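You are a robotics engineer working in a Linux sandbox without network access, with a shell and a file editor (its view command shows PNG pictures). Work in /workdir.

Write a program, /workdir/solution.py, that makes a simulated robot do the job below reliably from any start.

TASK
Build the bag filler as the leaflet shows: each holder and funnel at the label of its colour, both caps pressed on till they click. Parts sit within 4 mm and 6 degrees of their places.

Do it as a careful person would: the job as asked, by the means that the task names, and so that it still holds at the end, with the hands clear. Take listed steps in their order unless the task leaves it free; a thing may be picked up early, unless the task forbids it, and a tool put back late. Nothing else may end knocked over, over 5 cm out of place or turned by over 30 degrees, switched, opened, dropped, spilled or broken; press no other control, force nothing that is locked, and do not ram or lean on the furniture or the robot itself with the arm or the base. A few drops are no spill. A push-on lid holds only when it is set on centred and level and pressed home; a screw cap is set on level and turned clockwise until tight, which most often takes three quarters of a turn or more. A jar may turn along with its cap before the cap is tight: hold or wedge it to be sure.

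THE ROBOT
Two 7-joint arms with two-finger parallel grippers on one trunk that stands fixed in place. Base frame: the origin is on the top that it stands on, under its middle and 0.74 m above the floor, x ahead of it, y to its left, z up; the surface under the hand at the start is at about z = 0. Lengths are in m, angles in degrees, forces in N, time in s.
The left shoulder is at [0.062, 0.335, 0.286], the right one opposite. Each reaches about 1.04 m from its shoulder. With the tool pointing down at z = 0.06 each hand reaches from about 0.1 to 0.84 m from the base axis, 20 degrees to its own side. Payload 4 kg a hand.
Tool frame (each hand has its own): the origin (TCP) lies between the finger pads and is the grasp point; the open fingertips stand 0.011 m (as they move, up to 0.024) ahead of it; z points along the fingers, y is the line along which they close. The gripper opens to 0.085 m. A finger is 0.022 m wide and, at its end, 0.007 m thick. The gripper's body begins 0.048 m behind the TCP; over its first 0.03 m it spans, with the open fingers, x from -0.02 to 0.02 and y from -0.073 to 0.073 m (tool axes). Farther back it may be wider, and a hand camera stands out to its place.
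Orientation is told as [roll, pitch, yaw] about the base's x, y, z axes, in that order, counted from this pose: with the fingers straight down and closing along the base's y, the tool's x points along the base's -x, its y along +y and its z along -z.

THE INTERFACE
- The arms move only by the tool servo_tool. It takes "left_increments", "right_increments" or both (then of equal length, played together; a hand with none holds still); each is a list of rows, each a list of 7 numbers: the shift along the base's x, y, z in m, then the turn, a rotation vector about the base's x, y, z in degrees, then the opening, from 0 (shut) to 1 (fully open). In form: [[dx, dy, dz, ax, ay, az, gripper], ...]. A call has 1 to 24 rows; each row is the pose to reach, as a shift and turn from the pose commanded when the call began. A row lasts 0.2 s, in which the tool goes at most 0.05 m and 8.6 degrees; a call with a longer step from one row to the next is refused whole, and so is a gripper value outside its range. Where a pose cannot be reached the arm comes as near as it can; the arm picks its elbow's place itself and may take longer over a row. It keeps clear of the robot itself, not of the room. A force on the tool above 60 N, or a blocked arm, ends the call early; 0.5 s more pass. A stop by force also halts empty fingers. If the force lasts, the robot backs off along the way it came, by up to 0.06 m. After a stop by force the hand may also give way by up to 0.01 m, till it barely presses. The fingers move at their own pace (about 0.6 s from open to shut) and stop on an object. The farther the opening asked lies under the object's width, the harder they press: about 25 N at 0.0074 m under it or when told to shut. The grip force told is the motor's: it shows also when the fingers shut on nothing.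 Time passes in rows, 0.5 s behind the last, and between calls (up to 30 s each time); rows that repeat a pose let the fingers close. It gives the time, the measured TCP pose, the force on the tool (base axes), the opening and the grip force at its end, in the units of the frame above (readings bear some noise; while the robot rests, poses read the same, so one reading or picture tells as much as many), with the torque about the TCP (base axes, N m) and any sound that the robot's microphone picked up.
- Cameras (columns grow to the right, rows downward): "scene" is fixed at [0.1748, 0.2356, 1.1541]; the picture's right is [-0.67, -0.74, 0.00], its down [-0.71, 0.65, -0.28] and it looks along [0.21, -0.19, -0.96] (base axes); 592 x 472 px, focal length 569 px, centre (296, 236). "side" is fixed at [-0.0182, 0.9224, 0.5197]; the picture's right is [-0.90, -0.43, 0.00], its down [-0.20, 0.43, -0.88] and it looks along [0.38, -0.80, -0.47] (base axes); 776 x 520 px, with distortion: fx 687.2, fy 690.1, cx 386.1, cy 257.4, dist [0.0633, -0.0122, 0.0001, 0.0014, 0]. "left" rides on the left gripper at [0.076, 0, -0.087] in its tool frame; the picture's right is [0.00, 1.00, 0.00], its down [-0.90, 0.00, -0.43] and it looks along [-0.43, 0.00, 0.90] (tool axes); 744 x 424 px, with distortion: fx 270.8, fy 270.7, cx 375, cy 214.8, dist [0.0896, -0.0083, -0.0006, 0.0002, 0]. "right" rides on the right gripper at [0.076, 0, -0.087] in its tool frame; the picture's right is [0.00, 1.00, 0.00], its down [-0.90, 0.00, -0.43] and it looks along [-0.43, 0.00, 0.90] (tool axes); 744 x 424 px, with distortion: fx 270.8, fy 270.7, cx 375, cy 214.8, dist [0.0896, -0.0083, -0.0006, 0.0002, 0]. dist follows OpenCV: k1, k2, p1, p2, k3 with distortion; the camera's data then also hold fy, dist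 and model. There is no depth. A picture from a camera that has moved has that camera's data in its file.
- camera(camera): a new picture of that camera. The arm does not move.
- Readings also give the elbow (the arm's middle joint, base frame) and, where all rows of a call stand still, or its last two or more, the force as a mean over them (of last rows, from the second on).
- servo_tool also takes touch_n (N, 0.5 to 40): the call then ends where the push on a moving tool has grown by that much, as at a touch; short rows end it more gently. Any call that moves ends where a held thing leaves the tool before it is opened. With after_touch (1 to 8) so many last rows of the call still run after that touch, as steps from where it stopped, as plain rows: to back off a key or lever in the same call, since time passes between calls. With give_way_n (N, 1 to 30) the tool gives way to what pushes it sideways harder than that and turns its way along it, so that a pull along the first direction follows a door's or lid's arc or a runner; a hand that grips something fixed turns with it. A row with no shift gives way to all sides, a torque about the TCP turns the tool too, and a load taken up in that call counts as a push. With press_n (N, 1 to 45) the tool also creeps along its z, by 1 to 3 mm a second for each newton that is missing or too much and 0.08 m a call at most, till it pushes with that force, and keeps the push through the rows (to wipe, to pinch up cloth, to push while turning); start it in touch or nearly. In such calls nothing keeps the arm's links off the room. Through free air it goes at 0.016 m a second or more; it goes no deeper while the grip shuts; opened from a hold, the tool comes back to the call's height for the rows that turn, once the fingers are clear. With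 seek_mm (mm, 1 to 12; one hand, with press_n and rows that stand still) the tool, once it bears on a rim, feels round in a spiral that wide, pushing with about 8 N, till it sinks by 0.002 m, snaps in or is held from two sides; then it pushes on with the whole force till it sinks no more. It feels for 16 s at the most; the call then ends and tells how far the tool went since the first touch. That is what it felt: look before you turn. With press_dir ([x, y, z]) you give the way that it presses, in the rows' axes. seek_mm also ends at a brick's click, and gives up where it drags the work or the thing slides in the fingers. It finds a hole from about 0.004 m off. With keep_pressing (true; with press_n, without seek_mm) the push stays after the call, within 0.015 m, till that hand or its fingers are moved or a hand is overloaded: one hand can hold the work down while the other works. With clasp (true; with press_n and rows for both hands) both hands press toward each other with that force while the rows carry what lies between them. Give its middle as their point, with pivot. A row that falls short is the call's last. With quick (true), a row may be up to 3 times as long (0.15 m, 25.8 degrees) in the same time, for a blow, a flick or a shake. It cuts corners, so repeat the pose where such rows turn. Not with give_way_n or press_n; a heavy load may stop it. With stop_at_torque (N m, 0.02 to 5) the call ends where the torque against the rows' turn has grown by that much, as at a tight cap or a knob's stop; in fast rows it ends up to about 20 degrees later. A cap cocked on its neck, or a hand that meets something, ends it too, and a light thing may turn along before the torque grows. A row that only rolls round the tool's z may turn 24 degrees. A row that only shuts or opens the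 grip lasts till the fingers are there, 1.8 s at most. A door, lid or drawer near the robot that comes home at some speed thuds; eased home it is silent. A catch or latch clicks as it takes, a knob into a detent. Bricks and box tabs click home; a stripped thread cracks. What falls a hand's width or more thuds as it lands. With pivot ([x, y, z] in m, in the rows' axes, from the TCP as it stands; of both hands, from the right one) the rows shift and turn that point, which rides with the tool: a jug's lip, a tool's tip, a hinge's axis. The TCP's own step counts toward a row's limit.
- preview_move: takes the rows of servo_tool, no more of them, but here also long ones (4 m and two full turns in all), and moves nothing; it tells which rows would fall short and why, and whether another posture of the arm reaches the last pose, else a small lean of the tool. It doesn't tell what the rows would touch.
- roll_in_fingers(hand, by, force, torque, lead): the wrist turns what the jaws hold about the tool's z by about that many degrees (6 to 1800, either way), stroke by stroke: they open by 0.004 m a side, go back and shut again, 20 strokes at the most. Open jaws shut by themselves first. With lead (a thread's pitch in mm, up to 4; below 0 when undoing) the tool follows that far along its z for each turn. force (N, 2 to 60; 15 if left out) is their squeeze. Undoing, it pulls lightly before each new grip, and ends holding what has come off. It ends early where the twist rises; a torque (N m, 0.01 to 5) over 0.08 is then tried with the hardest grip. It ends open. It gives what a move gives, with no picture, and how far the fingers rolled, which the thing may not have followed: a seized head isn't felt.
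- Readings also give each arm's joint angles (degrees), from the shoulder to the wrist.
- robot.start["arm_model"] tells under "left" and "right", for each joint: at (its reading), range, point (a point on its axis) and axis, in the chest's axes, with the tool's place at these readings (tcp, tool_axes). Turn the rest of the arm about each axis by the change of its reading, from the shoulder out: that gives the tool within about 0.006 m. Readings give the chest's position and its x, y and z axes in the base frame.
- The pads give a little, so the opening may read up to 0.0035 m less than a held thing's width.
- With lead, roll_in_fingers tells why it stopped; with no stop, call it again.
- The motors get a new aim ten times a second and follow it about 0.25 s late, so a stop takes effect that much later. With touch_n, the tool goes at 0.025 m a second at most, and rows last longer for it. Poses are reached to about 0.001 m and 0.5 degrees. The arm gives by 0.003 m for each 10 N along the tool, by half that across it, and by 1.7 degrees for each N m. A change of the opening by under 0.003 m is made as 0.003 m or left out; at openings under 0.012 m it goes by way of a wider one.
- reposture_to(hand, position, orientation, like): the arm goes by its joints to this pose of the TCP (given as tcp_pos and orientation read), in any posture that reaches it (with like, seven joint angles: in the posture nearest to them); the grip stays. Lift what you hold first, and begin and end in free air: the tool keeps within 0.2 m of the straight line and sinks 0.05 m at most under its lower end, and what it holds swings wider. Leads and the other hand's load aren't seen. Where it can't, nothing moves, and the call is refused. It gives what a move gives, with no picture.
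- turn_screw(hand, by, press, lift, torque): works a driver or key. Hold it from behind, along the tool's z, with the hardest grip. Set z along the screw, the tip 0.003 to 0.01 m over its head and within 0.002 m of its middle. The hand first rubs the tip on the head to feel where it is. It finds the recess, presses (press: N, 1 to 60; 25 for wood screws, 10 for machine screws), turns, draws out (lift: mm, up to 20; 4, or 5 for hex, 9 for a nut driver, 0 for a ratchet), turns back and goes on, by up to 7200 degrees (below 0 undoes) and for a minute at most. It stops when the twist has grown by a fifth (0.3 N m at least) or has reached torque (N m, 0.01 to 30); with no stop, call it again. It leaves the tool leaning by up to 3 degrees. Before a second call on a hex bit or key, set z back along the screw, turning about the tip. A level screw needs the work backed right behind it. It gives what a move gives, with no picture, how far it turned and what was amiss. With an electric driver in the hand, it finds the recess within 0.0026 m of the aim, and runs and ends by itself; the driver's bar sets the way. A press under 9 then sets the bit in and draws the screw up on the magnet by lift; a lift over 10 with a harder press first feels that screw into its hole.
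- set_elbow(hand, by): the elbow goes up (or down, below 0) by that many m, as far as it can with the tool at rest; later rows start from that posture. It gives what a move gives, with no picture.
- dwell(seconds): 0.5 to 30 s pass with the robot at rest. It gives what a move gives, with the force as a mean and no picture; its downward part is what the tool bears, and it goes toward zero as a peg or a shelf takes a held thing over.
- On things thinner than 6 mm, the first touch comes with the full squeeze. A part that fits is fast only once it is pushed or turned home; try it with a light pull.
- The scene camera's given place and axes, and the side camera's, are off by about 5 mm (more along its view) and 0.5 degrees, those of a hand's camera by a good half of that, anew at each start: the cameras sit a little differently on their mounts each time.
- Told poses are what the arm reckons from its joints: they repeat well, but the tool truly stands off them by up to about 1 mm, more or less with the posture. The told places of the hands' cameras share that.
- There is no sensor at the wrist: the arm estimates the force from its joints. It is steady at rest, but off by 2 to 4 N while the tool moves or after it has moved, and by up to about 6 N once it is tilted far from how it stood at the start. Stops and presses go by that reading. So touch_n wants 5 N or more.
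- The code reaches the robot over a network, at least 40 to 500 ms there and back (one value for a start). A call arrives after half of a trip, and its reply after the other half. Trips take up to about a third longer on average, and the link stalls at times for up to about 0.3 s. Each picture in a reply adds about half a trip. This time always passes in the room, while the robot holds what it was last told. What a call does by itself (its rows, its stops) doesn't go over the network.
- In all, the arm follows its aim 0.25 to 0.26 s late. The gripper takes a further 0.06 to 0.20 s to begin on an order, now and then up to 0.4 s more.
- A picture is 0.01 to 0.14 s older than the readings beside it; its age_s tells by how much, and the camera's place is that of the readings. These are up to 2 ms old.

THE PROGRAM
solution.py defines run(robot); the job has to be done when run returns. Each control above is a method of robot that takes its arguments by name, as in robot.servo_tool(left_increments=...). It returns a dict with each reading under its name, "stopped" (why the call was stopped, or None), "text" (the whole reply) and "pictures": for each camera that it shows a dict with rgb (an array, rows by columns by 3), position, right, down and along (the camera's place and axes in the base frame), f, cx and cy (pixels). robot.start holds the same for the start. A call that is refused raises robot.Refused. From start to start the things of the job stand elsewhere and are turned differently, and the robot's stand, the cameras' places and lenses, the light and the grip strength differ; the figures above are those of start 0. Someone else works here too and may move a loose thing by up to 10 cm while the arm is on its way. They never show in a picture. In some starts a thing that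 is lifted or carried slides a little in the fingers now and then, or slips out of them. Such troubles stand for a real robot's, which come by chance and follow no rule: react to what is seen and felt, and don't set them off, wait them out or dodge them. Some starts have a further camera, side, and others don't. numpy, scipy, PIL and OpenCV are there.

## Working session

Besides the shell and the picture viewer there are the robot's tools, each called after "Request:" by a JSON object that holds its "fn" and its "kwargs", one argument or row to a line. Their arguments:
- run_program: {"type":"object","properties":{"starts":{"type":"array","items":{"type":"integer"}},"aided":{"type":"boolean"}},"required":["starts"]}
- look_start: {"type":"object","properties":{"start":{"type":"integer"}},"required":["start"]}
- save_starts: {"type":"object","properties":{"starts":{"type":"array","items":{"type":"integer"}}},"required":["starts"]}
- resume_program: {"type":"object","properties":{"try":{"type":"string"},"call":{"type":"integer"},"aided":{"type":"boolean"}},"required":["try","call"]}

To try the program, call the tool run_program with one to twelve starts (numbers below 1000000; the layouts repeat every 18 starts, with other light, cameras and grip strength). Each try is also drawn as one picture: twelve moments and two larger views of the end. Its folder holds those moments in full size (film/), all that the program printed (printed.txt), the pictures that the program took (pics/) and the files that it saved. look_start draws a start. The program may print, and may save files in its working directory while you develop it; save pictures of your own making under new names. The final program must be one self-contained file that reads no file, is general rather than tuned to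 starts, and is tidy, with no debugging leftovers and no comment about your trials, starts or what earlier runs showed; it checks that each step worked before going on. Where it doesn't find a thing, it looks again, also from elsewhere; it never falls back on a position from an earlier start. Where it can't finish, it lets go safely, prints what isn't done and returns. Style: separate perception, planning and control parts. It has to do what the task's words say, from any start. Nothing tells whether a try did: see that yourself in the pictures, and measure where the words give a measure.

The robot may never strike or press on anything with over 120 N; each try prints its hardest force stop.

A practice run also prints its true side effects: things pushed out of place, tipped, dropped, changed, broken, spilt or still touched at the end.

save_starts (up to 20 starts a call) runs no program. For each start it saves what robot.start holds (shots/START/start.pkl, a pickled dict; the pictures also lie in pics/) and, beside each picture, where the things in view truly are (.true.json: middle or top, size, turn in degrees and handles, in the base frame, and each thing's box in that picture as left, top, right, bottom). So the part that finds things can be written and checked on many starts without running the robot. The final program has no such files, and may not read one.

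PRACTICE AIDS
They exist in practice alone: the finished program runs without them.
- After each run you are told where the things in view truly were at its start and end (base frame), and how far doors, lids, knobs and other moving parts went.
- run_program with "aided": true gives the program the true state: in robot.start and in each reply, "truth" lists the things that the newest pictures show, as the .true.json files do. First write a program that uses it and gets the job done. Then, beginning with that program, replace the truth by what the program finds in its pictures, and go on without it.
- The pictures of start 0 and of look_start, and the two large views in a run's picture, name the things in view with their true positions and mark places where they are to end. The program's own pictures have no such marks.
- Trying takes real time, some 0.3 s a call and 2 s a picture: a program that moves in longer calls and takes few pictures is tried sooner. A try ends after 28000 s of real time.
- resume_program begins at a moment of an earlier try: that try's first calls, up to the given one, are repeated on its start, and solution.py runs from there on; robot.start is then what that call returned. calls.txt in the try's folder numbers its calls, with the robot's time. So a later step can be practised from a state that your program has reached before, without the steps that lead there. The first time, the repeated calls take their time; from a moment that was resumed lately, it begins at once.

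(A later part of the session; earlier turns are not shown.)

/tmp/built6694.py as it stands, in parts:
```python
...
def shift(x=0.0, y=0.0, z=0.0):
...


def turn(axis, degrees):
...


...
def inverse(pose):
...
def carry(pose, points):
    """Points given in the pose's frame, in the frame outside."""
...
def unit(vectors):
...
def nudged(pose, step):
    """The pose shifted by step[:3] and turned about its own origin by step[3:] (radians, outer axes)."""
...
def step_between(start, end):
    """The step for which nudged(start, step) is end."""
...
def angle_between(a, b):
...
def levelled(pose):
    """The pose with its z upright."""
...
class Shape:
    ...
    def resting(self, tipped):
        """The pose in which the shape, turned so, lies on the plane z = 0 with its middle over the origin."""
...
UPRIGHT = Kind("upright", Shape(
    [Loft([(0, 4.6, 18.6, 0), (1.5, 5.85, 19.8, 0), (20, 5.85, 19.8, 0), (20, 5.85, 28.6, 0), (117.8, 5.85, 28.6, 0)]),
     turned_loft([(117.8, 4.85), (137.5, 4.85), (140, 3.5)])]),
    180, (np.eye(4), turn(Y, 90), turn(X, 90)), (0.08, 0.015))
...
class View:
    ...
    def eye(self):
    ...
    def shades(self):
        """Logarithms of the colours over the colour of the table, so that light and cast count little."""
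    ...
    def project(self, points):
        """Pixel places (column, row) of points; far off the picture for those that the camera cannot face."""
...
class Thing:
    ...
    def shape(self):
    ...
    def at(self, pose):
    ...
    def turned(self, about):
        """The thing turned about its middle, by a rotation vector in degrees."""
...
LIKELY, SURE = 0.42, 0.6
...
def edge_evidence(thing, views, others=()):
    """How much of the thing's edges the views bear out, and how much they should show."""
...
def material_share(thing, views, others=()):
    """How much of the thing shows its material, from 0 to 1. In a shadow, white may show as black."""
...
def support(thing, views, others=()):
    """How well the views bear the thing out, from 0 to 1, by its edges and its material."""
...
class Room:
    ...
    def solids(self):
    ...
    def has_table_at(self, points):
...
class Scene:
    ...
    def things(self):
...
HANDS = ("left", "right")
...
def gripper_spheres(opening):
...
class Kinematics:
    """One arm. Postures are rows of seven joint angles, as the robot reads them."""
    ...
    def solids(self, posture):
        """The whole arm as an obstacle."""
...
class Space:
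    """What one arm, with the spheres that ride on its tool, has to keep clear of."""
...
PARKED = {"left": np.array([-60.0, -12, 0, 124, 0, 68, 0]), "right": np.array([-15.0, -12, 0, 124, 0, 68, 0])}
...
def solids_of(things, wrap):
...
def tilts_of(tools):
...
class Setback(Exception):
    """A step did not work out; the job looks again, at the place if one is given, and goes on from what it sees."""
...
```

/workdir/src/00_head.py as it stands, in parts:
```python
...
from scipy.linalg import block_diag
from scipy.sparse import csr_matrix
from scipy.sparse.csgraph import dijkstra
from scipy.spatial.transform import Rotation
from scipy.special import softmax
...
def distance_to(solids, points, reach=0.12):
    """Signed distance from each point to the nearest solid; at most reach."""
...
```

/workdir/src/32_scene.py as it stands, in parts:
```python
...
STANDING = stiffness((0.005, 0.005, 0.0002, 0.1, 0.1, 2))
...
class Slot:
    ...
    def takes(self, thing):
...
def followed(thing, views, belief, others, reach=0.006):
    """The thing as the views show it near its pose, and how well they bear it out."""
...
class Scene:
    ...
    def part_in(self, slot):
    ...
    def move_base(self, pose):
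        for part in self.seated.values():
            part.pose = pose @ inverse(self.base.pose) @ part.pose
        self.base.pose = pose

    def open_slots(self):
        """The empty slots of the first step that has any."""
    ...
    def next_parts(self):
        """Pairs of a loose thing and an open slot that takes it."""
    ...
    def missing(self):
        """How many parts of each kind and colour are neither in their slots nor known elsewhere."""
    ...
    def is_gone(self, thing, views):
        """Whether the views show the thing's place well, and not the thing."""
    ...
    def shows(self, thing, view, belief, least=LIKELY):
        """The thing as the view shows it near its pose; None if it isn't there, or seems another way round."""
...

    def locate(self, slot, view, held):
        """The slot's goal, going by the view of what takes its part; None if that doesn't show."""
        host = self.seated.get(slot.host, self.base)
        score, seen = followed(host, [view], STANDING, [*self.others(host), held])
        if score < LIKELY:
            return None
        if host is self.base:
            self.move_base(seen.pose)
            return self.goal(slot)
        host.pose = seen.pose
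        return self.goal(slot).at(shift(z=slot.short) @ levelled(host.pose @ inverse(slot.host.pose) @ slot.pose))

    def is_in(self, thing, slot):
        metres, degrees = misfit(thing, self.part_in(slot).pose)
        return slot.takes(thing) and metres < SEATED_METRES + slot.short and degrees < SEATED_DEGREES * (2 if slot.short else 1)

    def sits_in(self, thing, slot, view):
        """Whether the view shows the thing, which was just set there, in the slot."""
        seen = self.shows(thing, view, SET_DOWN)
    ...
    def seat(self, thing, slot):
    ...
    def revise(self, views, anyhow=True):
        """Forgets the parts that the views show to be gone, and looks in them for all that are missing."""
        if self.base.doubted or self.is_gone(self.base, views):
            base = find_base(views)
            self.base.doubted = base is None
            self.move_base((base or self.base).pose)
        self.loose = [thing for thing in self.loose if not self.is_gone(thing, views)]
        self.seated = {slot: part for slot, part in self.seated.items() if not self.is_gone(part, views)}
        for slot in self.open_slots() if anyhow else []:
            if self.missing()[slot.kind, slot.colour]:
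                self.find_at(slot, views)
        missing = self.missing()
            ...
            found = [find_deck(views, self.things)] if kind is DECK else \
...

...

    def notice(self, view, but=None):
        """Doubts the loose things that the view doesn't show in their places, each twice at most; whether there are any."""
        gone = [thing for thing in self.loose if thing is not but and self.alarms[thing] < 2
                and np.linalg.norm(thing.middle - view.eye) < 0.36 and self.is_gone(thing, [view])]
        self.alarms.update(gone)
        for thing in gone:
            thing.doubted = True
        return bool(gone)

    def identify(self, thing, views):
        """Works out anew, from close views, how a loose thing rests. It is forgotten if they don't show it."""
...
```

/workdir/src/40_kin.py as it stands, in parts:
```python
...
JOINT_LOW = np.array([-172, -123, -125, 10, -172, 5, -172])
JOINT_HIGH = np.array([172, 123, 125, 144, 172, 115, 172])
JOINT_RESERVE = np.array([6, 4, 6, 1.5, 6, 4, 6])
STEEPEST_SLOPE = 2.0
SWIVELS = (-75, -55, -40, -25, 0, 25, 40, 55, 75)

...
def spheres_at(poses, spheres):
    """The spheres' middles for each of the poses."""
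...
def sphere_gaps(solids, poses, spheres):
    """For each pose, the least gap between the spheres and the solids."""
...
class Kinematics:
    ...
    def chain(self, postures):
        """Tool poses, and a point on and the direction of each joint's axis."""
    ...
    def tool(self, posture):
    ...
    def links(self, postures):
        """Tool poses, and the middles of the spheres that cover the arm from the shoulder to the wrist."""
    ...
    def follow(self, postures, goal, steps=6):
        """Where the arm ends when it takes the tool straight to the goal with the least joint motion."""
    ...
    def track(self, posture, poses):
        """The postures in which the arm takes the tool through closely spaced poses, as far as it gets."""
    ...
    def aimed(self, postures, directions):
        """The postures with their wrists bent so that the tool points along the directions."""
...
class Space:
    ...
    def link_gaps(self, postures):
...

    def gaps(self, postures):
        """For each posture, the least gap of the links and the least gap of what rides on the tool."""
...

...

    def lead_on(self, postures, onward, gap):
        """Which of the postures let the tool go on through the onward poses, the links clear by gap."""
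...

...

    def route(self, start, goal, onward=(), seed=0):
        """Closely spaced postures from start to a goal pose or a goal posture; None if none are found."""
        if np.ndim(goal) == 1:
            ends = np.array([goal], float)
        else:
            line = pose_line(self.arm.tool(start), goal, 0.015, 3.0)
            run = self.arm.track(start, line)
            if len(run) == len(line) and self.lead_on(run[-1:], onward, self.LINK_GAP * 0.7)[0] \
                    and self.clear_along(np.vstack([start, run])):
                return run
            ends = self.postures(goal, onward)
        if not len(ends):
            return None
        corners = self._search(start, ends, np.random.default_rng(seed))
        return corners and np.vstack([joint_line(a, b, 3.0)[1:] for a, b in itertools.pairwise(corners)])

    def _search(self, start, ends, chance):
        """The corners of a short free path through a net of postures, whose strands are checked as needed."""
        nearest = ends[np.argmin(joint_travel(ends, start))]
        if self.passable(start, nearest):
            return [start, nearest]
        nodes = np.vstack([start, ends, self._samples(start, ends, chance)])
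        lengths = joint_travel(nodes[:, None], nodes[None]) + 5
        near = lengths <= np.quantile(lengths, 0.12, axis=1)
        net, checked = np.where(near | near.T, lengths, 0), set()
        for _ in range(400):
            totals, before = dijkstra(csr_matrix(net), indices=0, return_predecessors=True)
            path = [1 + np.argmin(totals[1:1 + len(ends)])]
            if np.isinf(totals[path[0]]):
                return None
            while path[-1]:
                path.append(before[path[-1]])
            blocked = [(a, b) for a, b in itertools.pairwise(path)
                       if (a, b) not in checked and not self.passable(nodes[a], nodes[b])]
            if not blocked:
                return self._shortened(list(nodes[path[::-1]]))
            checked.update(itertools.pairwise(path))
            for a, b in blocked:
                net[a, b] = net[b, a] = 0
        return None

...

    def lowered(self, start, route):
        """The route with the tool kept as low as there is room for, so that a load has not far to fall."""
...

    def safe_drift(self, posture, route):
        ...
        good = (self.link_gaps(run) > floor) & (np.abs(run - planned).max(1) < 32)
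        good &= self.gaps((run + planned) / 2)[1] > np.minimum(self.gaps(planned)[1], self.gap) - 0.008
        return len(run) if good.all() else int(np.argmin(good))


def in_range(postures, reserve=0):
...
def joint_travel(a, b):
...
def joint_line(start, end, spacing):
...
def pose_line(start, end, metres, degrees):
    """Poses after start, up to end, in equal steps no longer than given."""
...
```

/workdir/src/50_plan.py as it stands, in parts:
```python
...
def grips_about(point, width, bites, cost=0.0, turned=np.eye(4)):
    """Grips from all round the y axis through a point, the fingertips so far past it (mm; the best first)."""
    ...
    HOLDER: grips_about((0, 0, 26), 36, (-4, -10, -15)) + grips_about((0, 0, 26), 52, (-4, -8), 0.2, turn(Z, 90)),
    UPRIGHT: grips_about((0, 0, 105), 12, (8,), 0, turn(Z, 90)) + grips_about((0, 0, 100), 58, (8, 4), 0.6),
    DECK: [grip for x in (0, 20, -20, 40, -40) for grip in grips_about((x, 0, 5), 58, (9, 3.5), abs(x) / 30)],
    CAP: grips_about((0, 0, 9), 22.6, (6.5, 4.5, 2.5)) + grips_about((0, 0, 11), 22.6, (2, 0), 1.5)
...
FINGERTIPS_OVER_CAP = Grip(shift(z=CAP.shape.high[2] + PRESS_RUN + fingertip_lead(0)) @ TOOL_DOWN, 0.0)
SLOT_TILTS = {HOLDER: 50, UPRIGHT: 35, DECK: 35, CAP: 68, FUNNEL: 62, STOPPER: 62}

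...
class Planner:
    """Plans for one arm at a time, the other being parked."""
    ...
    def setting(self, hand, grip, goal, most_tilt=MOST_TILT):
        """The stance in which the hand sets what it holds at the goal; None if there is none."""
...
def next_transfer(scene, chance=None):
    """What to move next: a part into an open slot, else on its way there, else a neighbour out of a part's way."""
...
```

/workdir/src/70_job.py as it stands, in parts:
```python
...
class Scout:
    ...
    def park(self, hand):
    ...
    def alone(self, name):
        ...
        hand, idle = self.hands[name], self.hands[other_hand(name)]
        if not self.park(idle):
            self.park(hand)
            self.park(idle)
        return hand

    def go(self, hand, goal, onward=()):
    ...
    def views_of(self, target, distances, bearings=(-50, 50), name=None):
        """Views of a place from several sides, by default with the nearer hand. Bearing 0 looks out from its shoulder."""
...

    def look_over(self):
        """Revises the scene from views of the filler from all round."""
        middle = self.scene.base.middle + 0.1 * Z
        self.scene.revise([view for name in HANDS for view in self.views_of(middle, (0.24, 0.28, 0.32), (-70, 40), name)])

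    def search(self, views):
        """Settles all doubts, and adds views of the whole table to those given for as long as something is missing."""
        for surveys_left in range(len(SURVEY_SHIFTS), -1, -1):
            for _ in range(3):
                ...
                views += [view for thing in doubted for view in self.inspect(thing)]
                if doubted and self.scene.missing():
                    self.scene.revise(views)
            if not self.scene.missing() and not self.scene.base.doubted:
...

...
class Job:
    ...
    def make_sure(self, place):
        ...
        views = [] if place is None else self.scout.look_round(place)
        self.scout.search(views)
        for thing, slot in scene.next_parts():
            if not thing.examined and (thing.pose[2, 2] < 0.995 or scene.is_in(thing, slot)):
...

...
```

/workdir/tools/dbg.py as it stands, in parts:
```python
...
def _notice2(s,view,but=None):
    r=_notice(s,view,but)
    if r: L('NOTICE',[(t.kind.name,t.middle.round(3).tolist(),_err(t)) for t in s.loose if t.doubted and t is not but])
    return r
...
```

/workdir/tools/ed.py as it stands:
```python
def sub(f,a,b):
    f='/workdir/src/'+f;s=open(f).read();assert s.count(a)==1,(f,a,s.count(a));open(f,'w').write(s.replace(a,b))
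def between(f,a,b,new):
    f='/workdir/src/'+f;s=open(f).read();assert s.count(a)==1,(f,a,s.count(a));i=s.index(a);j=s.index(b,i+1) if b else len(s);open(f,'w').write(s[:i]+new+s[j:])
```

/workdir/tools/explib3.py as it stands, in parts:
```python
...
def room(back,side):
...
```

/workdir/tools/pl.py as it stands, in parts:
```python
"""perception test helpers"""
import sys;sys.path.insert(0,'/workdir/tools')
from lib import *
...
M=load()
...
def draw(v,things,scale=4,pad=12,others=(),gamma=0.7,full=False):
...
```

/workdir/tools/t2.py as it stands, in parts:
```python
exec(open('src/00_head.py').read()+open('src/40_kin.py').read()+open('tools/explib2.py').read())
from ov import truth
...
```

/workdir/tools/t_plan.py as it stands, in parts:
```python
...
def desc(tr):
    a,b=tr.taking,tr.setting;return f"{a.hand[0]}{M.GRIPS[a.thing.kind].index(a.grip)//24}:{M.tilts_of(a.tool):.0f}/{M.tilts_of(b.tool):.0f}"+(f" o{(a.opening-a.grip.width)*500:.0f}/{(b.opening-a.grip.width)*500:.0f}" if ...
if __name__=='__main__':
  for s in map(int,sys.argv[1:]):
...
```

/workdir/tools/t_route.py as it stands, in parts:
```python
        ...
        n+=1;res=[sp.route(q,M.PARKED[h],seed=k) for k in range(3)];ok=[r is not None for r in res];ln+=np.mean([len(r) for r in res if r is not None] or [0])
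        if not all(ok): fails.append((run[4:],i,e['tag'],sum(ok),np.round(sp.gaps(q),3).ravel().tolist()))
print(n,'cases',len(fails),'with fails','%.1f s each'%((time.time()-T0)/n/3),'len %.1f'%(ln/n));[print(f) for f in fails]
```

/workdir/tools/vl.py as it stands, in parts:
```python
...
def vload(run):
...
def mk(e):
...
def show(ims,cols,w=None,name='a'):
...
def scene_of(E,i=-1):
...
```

```bash
cd /workdir/tools && export OMP_NUM_THREADS=1 && cp ../src/40_kin.py /tmp/40_kin_prm.py && cat > /tmp/e4.py <<'EOF'
import sys;sys.path.insert(0,'/workdir/tools')
from ed import *
between('40_kin.py','    def gaps(self, postures):','    def lead_on(','''    def rider_gaps(self, postures):
        """For each posture, the gap of each sphere that rides on the tool, also to the arm's own shoulder."""
        tools, middles = self.arm.links(postures)
        points = spheres_at(tools, self.riders)
        gaps = distance_to([*self.solids, self.arm.column], points, 0.08)
        for sphere in range(3):
            gaps = np.minimum(gaps, np.linalg.norm(points - middles[:, sphere, None], axis=2) - 0.06)
        return gaps - self.riders[:, 3]

    def judge(self, postures):
        """Which postures of a run are free, and which will do: near a tight end, the run may be about as tight."""
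        gone = 0.0003 * np.r_[0, np.cumsum(np.abs(np.diff(postures, axis=0)).max(1))][:, None]
        free, after_start, before_end = np.ones((3, len(postures)), bool)
        for gaps, wanted in ((self.link_gaps(postures)[:, None], self.LINK_GAP), (self.rider_gaps(postures), self.gap)):
            free &= gaps.min(1) > wanted
            for good, each in ((after_start, gaps[0] + gone - 0.002), (before_end, gaps[-1] + gone[-1] - gone - 0.002)):
                good &= (gaps > np.clip(each.min(1, keepdims=True), np.minimum(each, 0.004), wanted)).all(1)
        return free, after_start, before_end

    def clear_along(self, postures):
        _, after_start, before_end = self.judge(postures)
        return (after_start | before_end).all()

    def passable(self, start, end):
        return all(self.clear_along(joint_line(start, end, spacing)) for spacing in (10.0, 2.0))

''')
between('40_kin.py','    def route(self, start','    def lowered(','''    def route(self, start, goal, onward=(), seed=0):
        """Closely spaced postures from start to a goal pose or a goal posture; None if none are found."""
        if np.ndim(goal) == 1:
            ends = np.array([goal], float)
        elif sphere_gaps(self.solids, [goal], self.riders)[0] < DEEPEST_GRAZE:
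            return None
        else:
            line = pose_line(self.arm.tool(start), goal, 0.015, 3.0)
            run = self.arm.track(start, line)
            if len(run) == len(line) and self.lead_on(run[-1:], onward, self.LINK_GAP * 0.7)[0] \\
                    and self.clear_along(np.vstack([start, run])):
                return run
            ends = self.postures(goal, onward)
        corners = len(ends) and self._search(start, ends, np.random.default_rng(seed))
        return np.vstack([joint_line(a, b, 3.0)[1:] for a, b in itertools.pairwise(corners)]) if corners else None

    def _search(self, start, ends, chance, rounds=600):
        """The corners of a free path, found by growing paths from the start and from the ends till two meet."""
        nearest = ends[np.argmin(joint_travel(ends, start))]
        if self.passable(start, nearest):
            return [start, nearest]
        trees, found = ([[start]], [[end] for end in ends]), []
        for index, sample in enumerate(self._samples(start, ends, chance)[:rounds]):
            first = self._grow(trees[index % 2], sample)
            second = first and self._grow(trees[1 - index % 2], first[-1])
            if second and np.allclose(first[-1], second[-1]):
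                found.append((first + second[-2::-1])[::-1 if index % 2 else 1])
            if len(found) == 3:
                break
        return min(map(self._shortened, found), key=lambda path: joint_travel(np.array(path[1:]), path[:-1]).sum(), default=None)

    def _grow(self, tree, target):
        """Adds to the tree the path that ends nearest to the target, led on towards it for as long as that is free."""
        path = tree[np.argmin(joint_travel(np.array([path[-1] for path in tree]), target))]
        line = joint_line(path[-1], target, 3.0)
        free, good, _ = self.judge(line)
        reached = np.flatnonzero(free & np.logical_and.accumulate(good))
        if len(reached) and reached[-1] >= min(3, len(line) - 1):
            tree.append([*path, line[reached[-1]]])
            return tree[-1]
        return None

    def _samples(self, start, ends, chance, count=2000):
        """Postures scattered between start and ends, the tool pointing much as it does there."""
        ends = ends[chance.choice(len(ends), count, p=softmax(-joint_travel(ends, start) / 80))]
        shares, spreads = chance.uniform(size=(count, 1)), np.linspace(20, 90, count)[:, None]
        postures = start + shares * (ends - start) + spreads * chance.normal(size=(count, 7)) * [1, 1, 1, 0.6, 0, 0, 0.3]
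        aims = (1 - shares) * self.arm.tool(start)[:3, 2] + shares * self.arm.chain(ends)[0][:, :3, 2]
        postures = self.arm.aimed(postures, aims + spreads / 150 * chance.normal(size=(count, 3)))
        return postures[in_range(postures, 2 * JOINT_RESERVE)]

    def _free(self, postures):
        return self.judge(np.atleast_2d(postures))[0]

    def _shortened(self, corners):
        for _ in range(3):
            index = 1
            while index < len(corners) - 1:
                before, here, after = corners[index - 1:index + 2]
                if self.passable(before, after):
                    del corners[index]
                    continue
                nearer = (before + 3 * here + after) / 5
                if self._free(nearer)[0] and self.passable(before, nearer) and self.passable(nearer, after):
                    corners[index] = nearer
                index += 1
        return corners

''')
sub('40_kin.py','''        good &= self.gaps((run + planned) / 2)[1] > np.minimum(self.gaps(planned)[1], self.gap) - 0.008
''','''        good &= self.rider_gaps((run + planned) / 2).min(1) > np.minimum(self.rider_gaps(planned).min(1), self.gap) - 0.008
''')
sub('40_kin.py','STEEPEST_SLOPE = 2.0\n','STEEPEST_SLOPE, DEEPEST_GRAZE = 2.0, -0.015\n')
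sub('00_head.py','''from scipy.sparse import csr_matrix
from scipy.sparse.csgraph import dijkstra
''','')
EOF
python3 /tmp/e4.py; sed -i 's/np.round(sp.gaps(q),3).ravel().tolist()/sp.rider_gaps(q).min().round(3)/' t_route.py
(python3 t_route.py 018_start13 018_start12 018_start4 > /tmp/p1.txt 2>&1 & python3 t_route.py 018_start3 018_start10 018_start7 > /tmp/p2.txt 2>&1; wait); cat /tmp/p1.txt /tmp/p2.txt
```

```text
26 cases 6 with fails 0.8 s each len 37.9
('start13', 54, 'put', 1, np.float64(0.032))
('start13', 60, 'views_from', 0, np.float64(0.032))
('start13', 62, 'views_from', 1, np.float64(0.032))
('start13', 64, 'views_from', 0, np.float64(0.032))
('start13', 66, 'views_from', 0, np.float64(0.032))
('start4', 98, 'views_from', 2, np.float64(0.021))
41 cases 2 with fails 0.4 s each len 41.0
('start10', 92, 'take', 2, np.float64(0.032))
('start10', 98, 'views_from', 2, np.float64(0.032))
```

```bash
cd /workdir/tools && export OMP_NUM_THREADS=1 && cat > t_b.py <<'EOF'
from vl import *
E=vload('018_start13');s=scene_of(E,62);e=E[64]
arm=M.Kinematics('right');idle=M.Kinematics('left')
sp=M.Space(arm,s.room.solids+idle.solids(e['q']['left'])+M.solids_of(s.things,M.rough_solids),M.gripper_spheres(0.072))
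q=e['q']['right'];P=M.PARKED['right'];print(s.room,q,arm.chain(q)[1][0,[3,5]].round(2),e['tool'][:3,3].round(2))
S=sp._samples(q,P[None],np.random.default_rng(0));print(len(S),sp._free(S).mean())
trees=([[q]],[[P]])
for i,x in enumerate(S):
    f=sp._grow(trees[i%2],x);g=f and sp._grow(trees[1-i%2],f[-1])
for t in trees:
    N=np.array([p[-1] for p in t]);T=arm.chain(N)[0][:,:3,3];print(len(N),N.min(0).round(),N.max(0).round(),T.min(0).round(2),T.max(0).round(2))
L=M.joint_line(q,P,10);print(np.c_[L.round(),arm.chain(L)[0][:,:3,3].round(2),sp.link_gaps(L).round(3),sp.rider_gaps(L).min(1).round(3)][::2])
EOF
python3 t_b.py
```

```text
Room(back=np.float64(0.6695000000000001), side=np.float64(-0.6495000000000001)) [  15.6   82.8 -105.1  126.    79.5   88.4  152.8] [[ 0.47 -0.23  0.34]
 [ 0.21 -0.05  0.39]] [0.19 0.   0.09]
897 0.29208472686733555
44 [ -12.   47. -106.   79.  -77.   41.    3.] [ 46.  90.   4. 137. 105. 103. 153.] [ 0.13 -0.15  0.04] [0.52 0.15 0.26]
189 [-140.  -69. -111.   73. -122.   14.  -28.] [116.  48.  66. 140.  68. 103. 155.] [-0.18 -0.57  0.08] [0.56 0.2  0.65]
[[ 1.60e+01  8.30e+01 -1.05e+02  1.26e+02  8.00e+01  8.80e+01  1.53e+02
   1.90e-01  0.00e+00  9.00e-02  6.50e-02  3.20e-02]
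 [ 1.20e+01  7.10e+01 -9.20e+01  1.26e+02  7.00e+01  8.60e+01  1.34e+02
   2.30e-01 -8.00e-02  8.00e-02  6.50e-02  3.20e-02]
 [ 8.00e+00  5.90e+01 -7.90e+01  1.26e+02  6.00e+01  8.30e+01  1.15e+02
   2.60e-01 -1.70e-01  9.00e-02  6.50e-02  5.00e-03]
 [ 4.00e+00  4.70e+01 -6.60e+01  1.25e+02  5.00e+01  8.10e+01  9.60e+01
   2.80e-01 -2.50e-01  1.20e-01  1.60e-02  2.00e-02]
 [ 0.00e+00  3.50e+01 -5.30e+01  1.25e+02  4.00e+01  7.80e+01  7.60e+01
   2.70e-01 -3.10e-01  1.50e-01 -3.50e-02  3.00e-02]
 [-4.00e+00  2.40e+01 -3.90e+01  1.25e+02  3.00e+01  7.60e+01  5.70e+01
   2.50e-01 -3.50e-01  1.80e-01  4.00e-03  3.20e-02]
 [-7.00e+00  1.20e+01 -2.60e+01  1.24e+02  2.00e+01  7.30e+01  3.80e+01
   2.40e-01 -3.70e-01  2.10e-01  4.20e-02  3.20e-02]
 [-1.10e+01 -0.00e+00 -1.30e+01  1.24e+02  1.00e+01  7.10e+01  1.90e+01
   2.40e-01 -3.70e-01  2.30e-01  4.90e-02  3.20e-02]
 [-1.50e+01 -1.20e+01  0.00e+00  1.24e+02  0.00e+00  6.80e+01  0.00e+00
   2.60e-01 -3.80e-01  2.70e-01  4.00e-02  3.20e-02]]
```

```bash
cd /workdir/tools && export OMP_NUM_THREADS=1 && cat > /tmp/e4.py <<'EOF'
import sys;sys.path.insert(0,'/workdir/tools')
from ed import *
between('40_kin.py','    def _search(self','    def _grow(','''    def _search(self, start, ends, chance, rounds=500):
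        """The corners of a free path, found by growing paths from the start and from the ends till they meet."""
        nearest = ends[np.argmin(joint_travel(ends, start))]
        if self.passable(start, nearest):
            return [start, nearest]
        trees, found = ([[start]], [[end] for end in ends]), []
        for _ in range(rounds):
            own, other = sorted(trees, key=lambda tree: len(tree) * chance.uniform())
            first = self._grow(own, self._sample(*(tree[chance.integers(len(tree))][-1] for tree in (own, other)), chance))
            second = first and self._grow(other, first[-1])
            if second and np.allclose(first[-1], second[-1]):
                found.append(self._shortened((first + second[-2::-1])[::1 if own is trees[0] else -1]))
            if len(found) == 3:
                break
        return min(found, key=lambda path: joint_travel(np.array(path[1:]), path[:-1]).sum(), default=None)

''')
between('40_kin.py','    def _samples(self','    def _free(','''    def _sample(self, near, far, chance, count=12):
        """A posture on the way from near to far or beside it, its tool much where theirs are; a free one if it can be."""
        share = chance.uniform() ** 2
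        goal = nudged(self.arm.tool(near), share * step_between(self.arm.tool(near), self.arm.tool(far)))
        goals = np.array([nudged(goal, step) for step in chance.normal((0, 0, 0.03, 0, 0, 0), (0.06, 0.06, 0.04, 0.2, 0.2, 0.2), (count, 6))])
        postures = self.arm.follow(near + share * (far - near) + chance.normal(0, 30, (count, 7)), goals, steps=1)[0]
        postures = np.clip(postures, JOINT_LOW + 2 * JOINT_RESERVE, JOINT_HIGH - 2 * JOINT_RESERVE)
        return postures[np.argmax(self._free(postures))]

''')
EOF
python3 /tmp/e4.py
(python3 t_route.py 018_start13 018_start12 018_start4 > /tmp/p1.txt 2>&1 & python3 t_route.py 018_start3 018_start10 018_start7 > /tmp/p2.txt 2>&1; wait); cat /tmp/p1.txt /tmp/p2.txt
```

```text
26 cases 1 with fails 0.6 s each len 51.1
('start13', 66, 'views_from', 2, np.float64(0.032))
41 cases 0 with fails 0.3 s each len 45.3
```

```bash
cd /workdir/tools && export OMP_NUM_THREADS=1 && cat > /tmp/e4.py <<'EOF'
import sys;sys.path.insert(0,'/workdir/tools')
from ed import *
sub('40_kin.py','found.append(self._shortened((first + second[-2::-1])[::1 if own is trees[0] else -1]))','found.append(self._shortened((first + second[-2::-1])[::1 if own is trees[0] else -1], chance))')
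between('40_kin.py','    def _shortened(self','    def lowered(','''    def _shortened(self, corners, chance, cuts=20):
        """The path with free short cuts taken between chance points on it."""
        for _ in range(cuts if len(corners) > 2 else 0):
            first, last = np.sort(chance.choice(len(corners) - 1, 2, replace=False))
            start, end = (corners[index] + share * (corners[index + 1] - corners[index])
                          for index, share in zip((first, last), chance.uniform(size=2)))
            if self._free([start, end]).all() and self.passable(start, end):
                corners = [*corners[:first + 1], start, end, *corners[last + 1:]]
        for index in range(len(corners) - 2, 0, -1):
            if self.passable(corners[index - 1], corners[index + 1]):
                del corners[index]
        return corners

''')
sub('40_kin.py','return self.judge(np.atleast_2d(postures))[0]','return self.judge(postures)[0]')
EOF
python3 /tmp/e4.py
(python3 t_route.py 018_start13 018_start12 018_start4 > /tmp/p1.txt 2>&1 & python3 t_route.py 018_start3 018_start10 018_start7 > /tmp/p2.txt 2>&1; wait); cat /tmp/p1.txt /tmp/p2.txt; grep -n -A14 "PLAN.*stopper" ../runs/018_start3/log.txt | grep "PLAN\|SETB\|followed funnel\|inhand" | cut -c1-160;  grep -n -B2 "SETBACK" ../runs/018_start3/log.txt | cut -c1-160; grep -B3 "SETBACK" ../runs/018_start3/log.txt | grep LOOK
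```

```text
26 cases 1 with fails 0.7 s each len 48.9
('start13', 66, 'views_from', 2, np.float64(0.032))
41 cases 0 with fails 0.4 s each len 43.4
481:PLAN call 378 white stopper [ 0.272 -0.152  0.047] -> stopper of the green funnel right grip 0 tilts 0/0 cpu 0 MB 408 real 656
512:PLAN call 400 white stopper [ 0.405 -0.319  0.047] -> stopper of the red funnel right grip 0 tilts 15/15 cpu 4 MB 408 real 691
541:PLAN call 420 white stopper [ 0.218 -0.464  0.013] -> [ 0.372 -0.544  0.013] right grip 1 tilts 7/7 cpu 6 MB 408 real 722
579:PLAN call 451 white stopper [ 0.371 -0.544  0.013] -> stopper of the yellow funnel right grip 3 tilts 36/60 cpu 1 MB 408 real 760
650:PLAN call 508 white stopper [ 0.373 -0.544  0.013] -> stopper of the yellow funnel right grip 3 tilts 37/60 cpu 1 MB 408 real 834
719:PLAN call 563 white stopper [ 0.373 -0.544  0.013] -> stopper of the yellow funnel right grip 4 tilts 37/60 cpu 2 MB 408 real 908
788:PLAN call 618 white stopper [ 0.373 -0.544  0.013] -> stopper of the yellow funnel right grip 3 tilts 37/60 cpu 1 MB 408 real 977
604-      inhand stopper 0.75 moved [0.1, 0.0, -1.7] 0.0 err[-0.3, 1.4, -0.6] tilt 0.1/1
605-      followed funnel 0.01 moved [-0.0, -0.2, 0.0] 0.0 err[0.4, 1.7, -0.1] tilt 0.2/0
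606:SETBACK the place for the stopper of the yellow funnel is not where it was
--
673-      inhand stopper 0.62 moved [0.1, 0.3, 0.1] 0.0 err[0.1, 1.0, -0.0] tilt 0.1/0
674-      followed funnel 0.03 moved [-0.2, -0.1, 0.0] 0.0 err[0.6, 1.5, -0.1] tilt 0.2/0
675:SETBACK the place for the stopper of the yellow funnel is not where it was
--
742-      inhand stopper 0.67 moved [0.1, 0.5, 0.2] 0.0 err[-0.2, 1.4, -0.4] tilt 0.2/1
743-      followed funnel 0.01 moved [0.2, -0.0, 0.0] 0.0 err[0.6, 1.6, -0.1] tilt 0.2/0
744:SETBACK the place for the stopper of the yellow funnel is not where it was
   470 LOOK r view 105 _lined_up
   525 LOOK r view 118 _lined_up
   580 LOOK r view 131 _lined_up
```

```bash
cd /workdir/tools && export OMP_NUM_THREADS=1 && cat > t_b.py <<'EOF'
from vl import *
E=vload('018_start3');E2=vload('018_start10')
ims=[]
for e in [E[105],E[131]]:
    v=mk(e);f=[t for t in v.things if t.kind is M.FUNNEL and t.colour=='yellow'][0];o=[t for t in v.things if t is not f]+[v.held]
    print(M.edge_evidence(f,[v],o),M.material_share(f,[v],o));ims.append(draw(v,[f],1,full=True,others=o,gamma=1))
    px=v.project(M.carry(f.pose,f.shape.core)).astype(int);print(v.rgb[px[:6,1],px[:6,0]].tolist(),v.shades()[px[:6,1],px[:6,0]].round(2).tolist())
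v=mk(E2[131]);ims.append(draw(v,v.things[4:],1,full=True))
show(ims,2)
EOF
python3 t_b.py
```

```text
(np.float64(17.60010319399744), np.float64(30.2)) 0.00784313725490196
[[145, 127, 94], [47, 38, 23], [47, 47, 44], [158, 156, 146], [161, 146, 116], [130, 130, 129]] [[-0.25999999046325684, -0.3700000047683716, -0.6000000238418579], [-1.2799999713897705, -1.4500000476837158, -1.809999942779541], [-1.2799999713897705, -1.2699999809265137, -1.2799999713897705], [-0.18000000715255737, -0.18000000715255737, -0.1899999976158142], [-0.1599999964237213, -0.23999999463558197, -0.4000000059604645], [-0.36000001430511475, -0.3499999940395355, -0.30000001192092896]]
(np.float64(15.674466090063136), np.float64(26.799999999999997)) 0.0
[[139, 121, 86], [39, 28, 9], [51, 50, 49], [174, 172, 162], [164, 145, 109], [135, 135, 136]] [[-0.33000001311302185, -0.44999998807907104, -0.7200000286102295], [-1.4700000286102295, -1.7300000190734863, -2.440000057220459], [-1.2400000095367432, -1.25, -1.2200000286102295], [-0.11999999731779099, -0.11999999731779099, -0.11999999731779099], [-0.17000000178813934, -0.2800000011920929, -0.5], [-0.36000001430511475, -0.3499999940395355, -0.28999999165534973]]
```

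View /workdir/view/a.png

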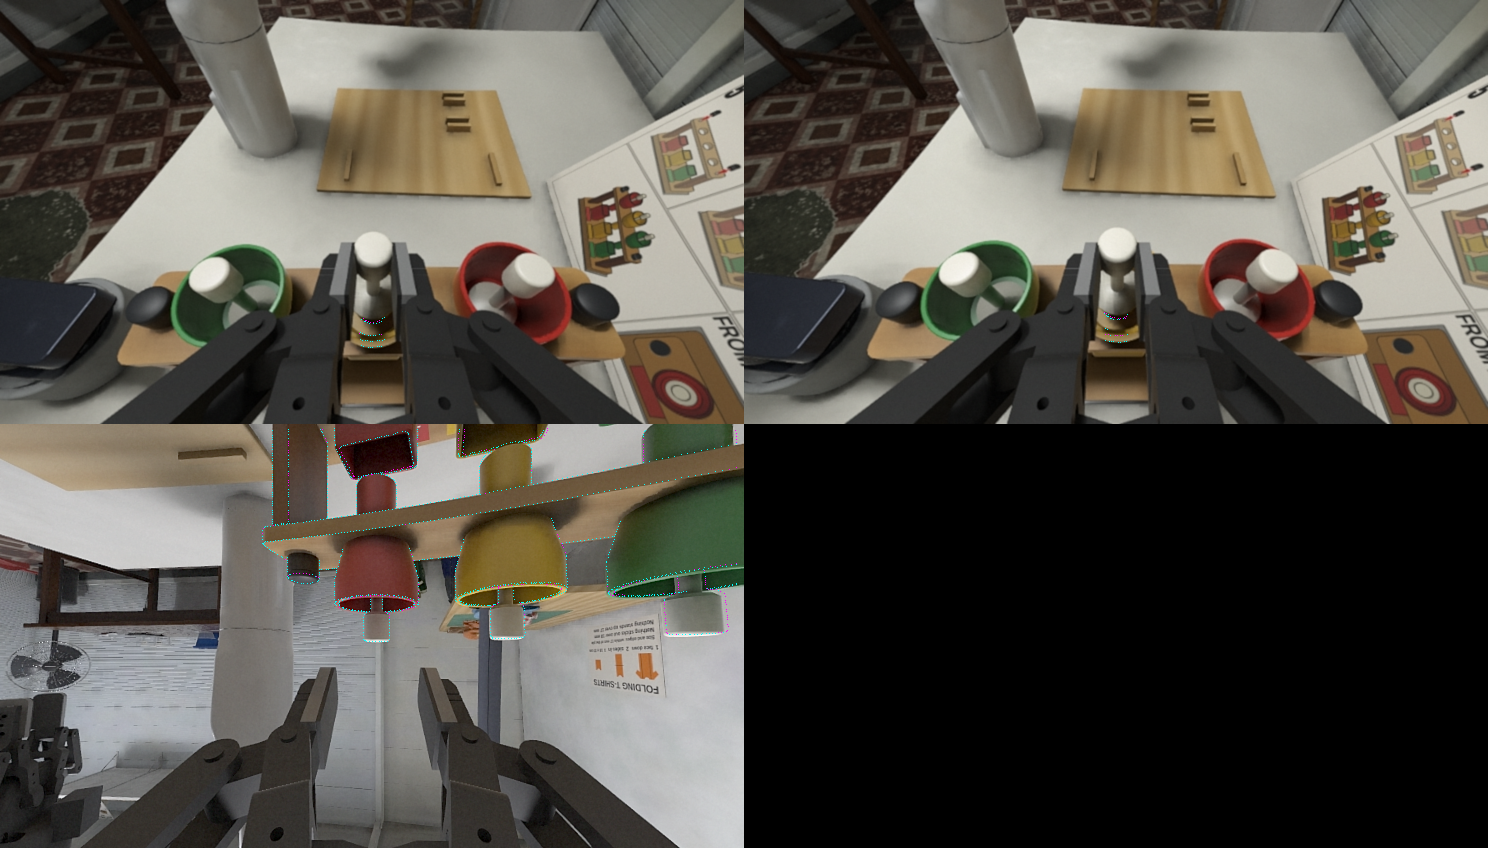

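```bash
cd /workdir/tools && export OMP_NUM_THREADS=1 && cat > t_b.py <<'EOF'
from vl import *
for run in ['018_start3','018_start10','018_start7']:
    E=vload(run);out=[]
    for e in E:
        if e['tag']=='_lined_up' and e['load'] and e['load'][0] in('stopper','cap','funnel'):
            v=mk(e);k=M.FUNNEL if v.held.kind is M.STOPPER else M.DECK
            f=min([t for t in v.things if t.kind is k],key=lambda t:np.linalg.norm(t.middle-v.held.middle));o=[t for t in v.things if t is not f]+[v.held]
            a,b=M.edge_evidence(f,[v],o);out.append(f"{v.held.kind.name[0]}{M.tilts_of(e['tool']):.0f}:{b:.0f}/{M.support(f,[v],o):.2f}")
    print(run,' '.join(out))
EOF
python3 t_b.py
cat > /tmp/e5.py <<'EOF'
import sys;sys.path.insert(0,'/workdir/tools')
from ed import *
between('32_scene.py','    def locate(self','    def is_in(','''    def locate(self, slot, view, held):
        """The slot's goal, going by the view of what takes its part or else of what bears that; None if neither shows."""
        bearer, scores = slot, []
        while bearer and max(scores, default=0) < LIKELY:
            bearer = bearer.host
            host = self.seated.get(bearer, self.base)
            others = [*self.others(host), held]
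            score, seen = followed(host, [view], STANDING, others)
            scores.append(score if edge_evidence(host, [view], others)[1] > 45 else 0)
        if max(scores) < LIKELY:
            return None
        if host is self.base:
            self.move_base(seen.pose)
            return self.goal(slot)
        host.pose = seen.pose
        return self.goal(slot).at(shift(z=slot.short) @ levelled(host.pose @ inverse(bearer.pose) @ slot.pose))

''')
between('32_scene.py','    def notice(','    def identify(','''    def notice(self, view, but=None):
        """Doubts the parts that the view doesn't show in their places, each twice at most; whether there are any."""
        gone = [thing for thing in (*self.loose, *self.seated.values()) if thing is not but and self.alarms[thing] < 2
                and np.linalg.norm(thing.middle - view.eye) < 0.36 and self.is_gone(thing, [view])]
        self.alarms.update(gone)
        for thing in gone:
            thing.doubted = True
        return bool(gone)

''')
sub('32_scene.py','''        for slot in self.open_slots() if anyhow''','''        for part in self.seated.values():
            part.doubted = False
        for slot in self.open_slots() if anyhow''')
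sub('70_job.py','''        if not self.park(idle):
            self.park(hand)
            self.park(idle)
        return hand
''','''        if not (self.park(idle) or self.park(hand) and self.park(idle)):
            raise Setback(f"the {idle.name} arm found no way back")
        return hand
''')
sub('70_job.py','''        self.scout.search(views)
        for thing, slot in scene.next_parts():''','''        if any(part.doubted for part in scene.seated.values()):
            views += self.scout.look_over()
        self.scout.search(views)
        for thing, slot in scene.next_parts():''')
between('70_job.py','    def look_over(self):','    def search(','''    def look_over(self):
        """Revises the scene from views of the filler from all round, and gives them."""
        middle = self.scene.base.middle + 0.1 * Z
        views = [view for name in HANDS for view in self.views_of(middle, (0.24, 0.28, 0.32), (-70, 40), name)]
        self.scene.revise(views)
        return views

''')
sub('70_job.py','''                if doubted and self.scene.missing():
''','''                if doubted:
''')
EOF
python3 /tmp/e5.py; sed -i 's/for t in s.loose if t.doubted and t is not but/for t in s.things if t.doubted and t is not but/' dbg.py
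```

```text
018_start3 c15:268/0.79 c15:253/0.87 c15:225/0.78 c15:208/0.75 f0:269/0.76 f0:275/0.80 f0:204/0.58 f0:197/0.54 f0:201/0.51 f0:201/0.59 s0:145/0.70 s0:159/0.68 s15:153/0.65 s15:161/0.62 s7:0/0.00 s60:47/0.27 s60:30/0.01 s36:0/0.00 s60:42/0.65 s60:26/0.05 s37:0/0.00 s60:41/0.62 s60:27/0.00 s37:0/0.00 s60:171/0.20 s60:190/0.57
018_start10 c0:244/0.73 c0:238/0.76 c0:142/0.73 c0:148/0.73 f0:199/0.67 f0:215/0.67 f0:177/0.78 f0:182/0.76 f60:117/0.74 f60:113/0.76 s0:142/0.68 s0:153/0.58 s15:153/0.79 s15:152/0.73 s8:0/0.00 s52:0/0.00 s60:167/0.41 s60:175/0.65
018_start7 c15:268/0.63 c17:252/0.77 c60:41/0.61 c60:31/0.65 f0:220/0.68 f0:216/0.84 f0:234/0.70 f0:233/0.71 f60:122/0.72 f60:129/0.67 s0:146/0.63 s0:160/0.64 s15:127/0.62 s15:125/0.65 s15:134/0.53 s15:135/0.51
```

```bash
cd /workdir/tools && export OMP_NUM_THREADS=1 && cat > /tmp/e5.py <<'EOF'
import sys;sys.path.insert(0,'/workdir/tools')
from ed import *
between('32_scene.py','        bearer, scores = slot, []','        if host is self.base:','''        bearer, score = slot, 0
        while score < LIKELY:
            if bearer is None:
                return None
            bearer = bearer.host
            host = self.seated.get(bearer, self.base)
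            score, seen = followed(host, [view], STANDING, [*self.others(host), held])
''')
sub('50_plan.py','''    UPRIGHT: grips_about((0, 0, 105), 12, (8,), 0, turn(Z, 90)) + grips_about((0, 0, 100), 58, (8, 4), 0.6),
''','''    UPRIGHT: grips_about((0, 0, 105), 12, (8,), 0, turn(Z, 90)) + grips_about((0, 0, 70), 12, (8,), 1, turn(Z, 90))
    + [grip for z in (100, 72, 45) for grip in grips_about((0, 0, z), 58, (8, 3.5, 0.5, -2), 1.6 - z / 100)],
''')
sub('50_plan.py','UPRIGHT: 35','UPRIGHT: 62')
EOF
python3 /tmp/e5.py; cat > t_drop.py <<'EOF'
"""offline: synthetic drops -> can the planner bring the part home?"""
from t_plan import *
from scipy.optimize import minimize
def settle(th,solids,rng,hold=3.0):
    P=th.shape.points;P=P[np.unique(np.round(P/0.005),axis=0,return_index=True)[1]]-th.shape.middle
    c0=th.middle;R0=th.pose[:3,:3];sol=[s for s in solids if M.distance_to([s],c0[None],0.3)[0]<0.2]
    def pose(x): return M.Rotation.from_rotvec(x[3:]/0.03).as_matrix()@R0,c0+x[:3]
    def f(x):
        R,c=pose(x);d=M.distance_to(sol,P@R.T+c,0.02);return c[2]+300*(np.minimum(d,0)**2).sum()*30+hold*(x[:2]**2).sum()
    x=minimize(f,np.r_[0,0,0,rng.normal(0,0.001,3)],method='BFGS',options=dict(maxiter=150,eps=1e-6)).x
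    R,c=pose(x);T=np.eye(4);T[:3,:3]=R;T[:3,3]=c-R@th.shape.middle;return th.at(T)
def dropped(sc,thing,slot,rng):
    pl=M.Planner(sc,[thing]);k=thing.kind;solids=pl.close
    a,b=thing.middle,sc.part_in(slot).middle
    for _ in range(200):
        p=a+rng.uniform(0.05,1)*(b-a)+np.r_[rng.normal(0,0.035,2),0]
        tip=k.tips[rng.choice(len(k.tips),p={M.HOLDER:[.3,.35,.2,.15],M.UPRIGHT:[0,.9,.1],M.CAP:[.2,.6,.2],M.FUNNEL:[0,.85,.15],M.STOPPER:[0,1,0],M.DECK:[1]}[k])]
        yaw=rng.uniform(0,360);mk=lambda p,yaw,z:thing.at(M.shift(p[0],p[1],z)@M.turn(M.Z,yaw)@k.shape.resting(tip))
        gap=lambda t:M.distance_to(solids,M.carry(t.pose,k.shape.points[::7]),0.02).min()
        z=next((z for z in np.arange(0.0005,0.04,0.002) if gap(mk(p,yaw,z))>0),None)
        if z is None: continue
        t=settle(mk(p,yaw,z),solids,rng)
        if not k.period and abs(t.pose[2,2])<0.3:
            far=rng.exponential(0.1);sg=rng.choice([-1,1]);fell=False
            for s in np.arange(0,far,0.003):
                ax=t.pose[:3,2];cur={M.STOPPER:-1/0.1,M.FUNNEL:1/0.1,M.CAP:0}[k];d=M.unit(np.cross(M.Z,ax))*sg*0.003
                n=t.at(M.shift(*d)@t.pose).turned(M.Z*np.degrees(sg*0.003*cur))
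                if gap(n.at(M.shift(z=0.0012)@n.pose))<0: break
                t=n
                if gap(t)>0.003: t=settle(t,solids,rng)
        if sc.room.has_table_at(t.middle) and gap(t)>-0.002: return t
def case(seed,kinds):
    rng=np.random.default_rng(seed);s=int(rng.integers(18));sc=scene_of(s);sc.alarms=M.Counter()
    for t in sc.loose:
        if (t.kind is M.CAP and t.pose[2,2]<-0.5): t.pose=M.shift(*t.middle[:2],0.008)
    k=kinds[seed%len(kinds)];i=[st[0].kind for st in sc.steps].index(k);slot=sc.steps[i][rng.integers(len(sc.steps[i]))]
    for sl in [x for st in sc.steps[:i+1] for x in st if x is not slot]:
        c=[t for t in sc.loose if sl.takes(t)];sc.seat(c[rng.integers(len(c))],sl)
    thing=[t for t in sc.loose if slot.takes(t)][0];thing.pose=dropped(sc,thing,slot,rng).pose
    return s,sc,thing,slot
if __name__=='__main__':
  kinds=[getattr(M,n.upper()) for n in sys.argv[1].split(',')];seeds=range(int(sys.argv[2]),int(sys.argv[3])) if len(sys.argv)==4 else map(int,sys.argv[3:]);good=n=0;tt=[]
  for seed in seeds:
    s,sc,thing,slot=case(seed,kinds);head=f"{seed} s{s} {thing.kind.name} {thing.middle.round(3).tolist()} t{M.angle_between(thing.pose[:3,2],M.Z):.0f}";out=[];t0=time.time();n+=1
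    for i in range(5):
        tr=M.next_transfer(sc)
        if not tr: out.append('FAIL');break
        out.append((tr.thing.kind.name[0]+'!' if tr.thing is not thing else '')+(desc(tr) if isinstance(tr,M.Transfer) else 'push'));tr.thing.pose=tr.setting.thing.pose if isinstance(tr,M.Transfer) else tr.end
        if getattr(tr,'slot',None): good+=1;break
    tt.append(time.time()-t0)
    if len(out)>2 or out[-1]=='FAIL' or tt[-1]>40 or 'push' in out: print(head,' '.join(out),f'{tt[-1]:.0f}s',flush=True)
  print(sys.argv[1],good,'of',n,'mean %.0f s'%np.mean(tt))
EOF
(timeout 570 python3 t_drop.py upright 0 24 > /tmp/p1.txt 2>&1 & timeout 570 python3 t_drop.py holder,cap 0 40 > /tmp/p2.txt 2>&1; wait); cat /tmp/p1.txt /tmp/p2.txt
```

```text
8 s12 upright [0.401, 0.406, 0.02] t90 FAIL 4s
16 s9 upright [0.432, 0.373, 0.026] t94 FAIL 5s
Traceback (most recent call last):
  File "/workdir/tools/t_drop.py", line 46, in <module>
    tr=M.next_transfer(sc)
  File "/tmp/built6955.py", line 1840, in next_transfer
    for transfer in Planner(scene, [neighbour], chance).asides(neighbour, thing.middle):
                    ~~~~~~~~~~~~~~~~~~~~~~~~~~~~~~~~~~~~~~~~~~^^^^^^^^^^^^^^^^^^^^^^^^^
  File "/tmp/built6955.py", line 1817, in asides
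    yield from filter(None, (self.transfer(thing, rest, hands=[hand]) for rest in self.rests(thing, hand, shunned)))
  File "/tmp/built6955.py", line 1817, in <genexpr>
    yield from filter(None, (self.transfer(thing, rest, hands=[hand]) for rest in self.rests(thing, hand, shunned)))
                                                                                  ~~~~~~~~~~^^^^^^^^^^^^^^^^^^^^^^
  File "/tmp/built6955.py", line 1808, in rests
    spots = self.free_spots(thing, hand, shunned)
  File "/tmp/built6955.py", line 1797, in free_spots
    merits = (np.minimum(distance_to(self.close, spots + 0.05 * Z), 0.04) + distance_to(self.close, spots + 0.12 * Z)
                         ~~~~~~~~~~~^^^^^^^^^^^^^^^^^^^^^^^^^^^^^^
  File "/tmp/built6955.py", line 126, in distance_to
    low, high = flat.min(0) - reach, flat.max(0) + reach
                ~~~~~~~~^^^
ValueError: zero-size array to reduction operation minimum which has no identity
3 s14 cap [0.281, 0.138, 0.035] t0 FAIL 1s
Traceback (most recent call last):
  File "/workdir/tools/t_drop.py", line 44, in <module>
    s,sc,thing,slot=case(seed,kinds);head=f"{seed} s{s} {thing.kind.name} {thing.middle.round(3).tolist()} t{M.angle_between(thing.pose[:3,2],M.Z):.0f}";out=[];t0=time.time();n+=1
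                    ~~~~^^^^^^^^^^^^
  File "/workdir/tools/t_drop.py", line 39, in case
    thing=[t for t in sc.loose if slot.takes(t)][0];thing.pose=dropped(sc,thing,slot,rng).pose
                                                               ^^^^^^^^^^^^^^^^^^^^^^^^^^^^^^^
AttributeError: 'NoneType' object has no attribute 'pose'
```

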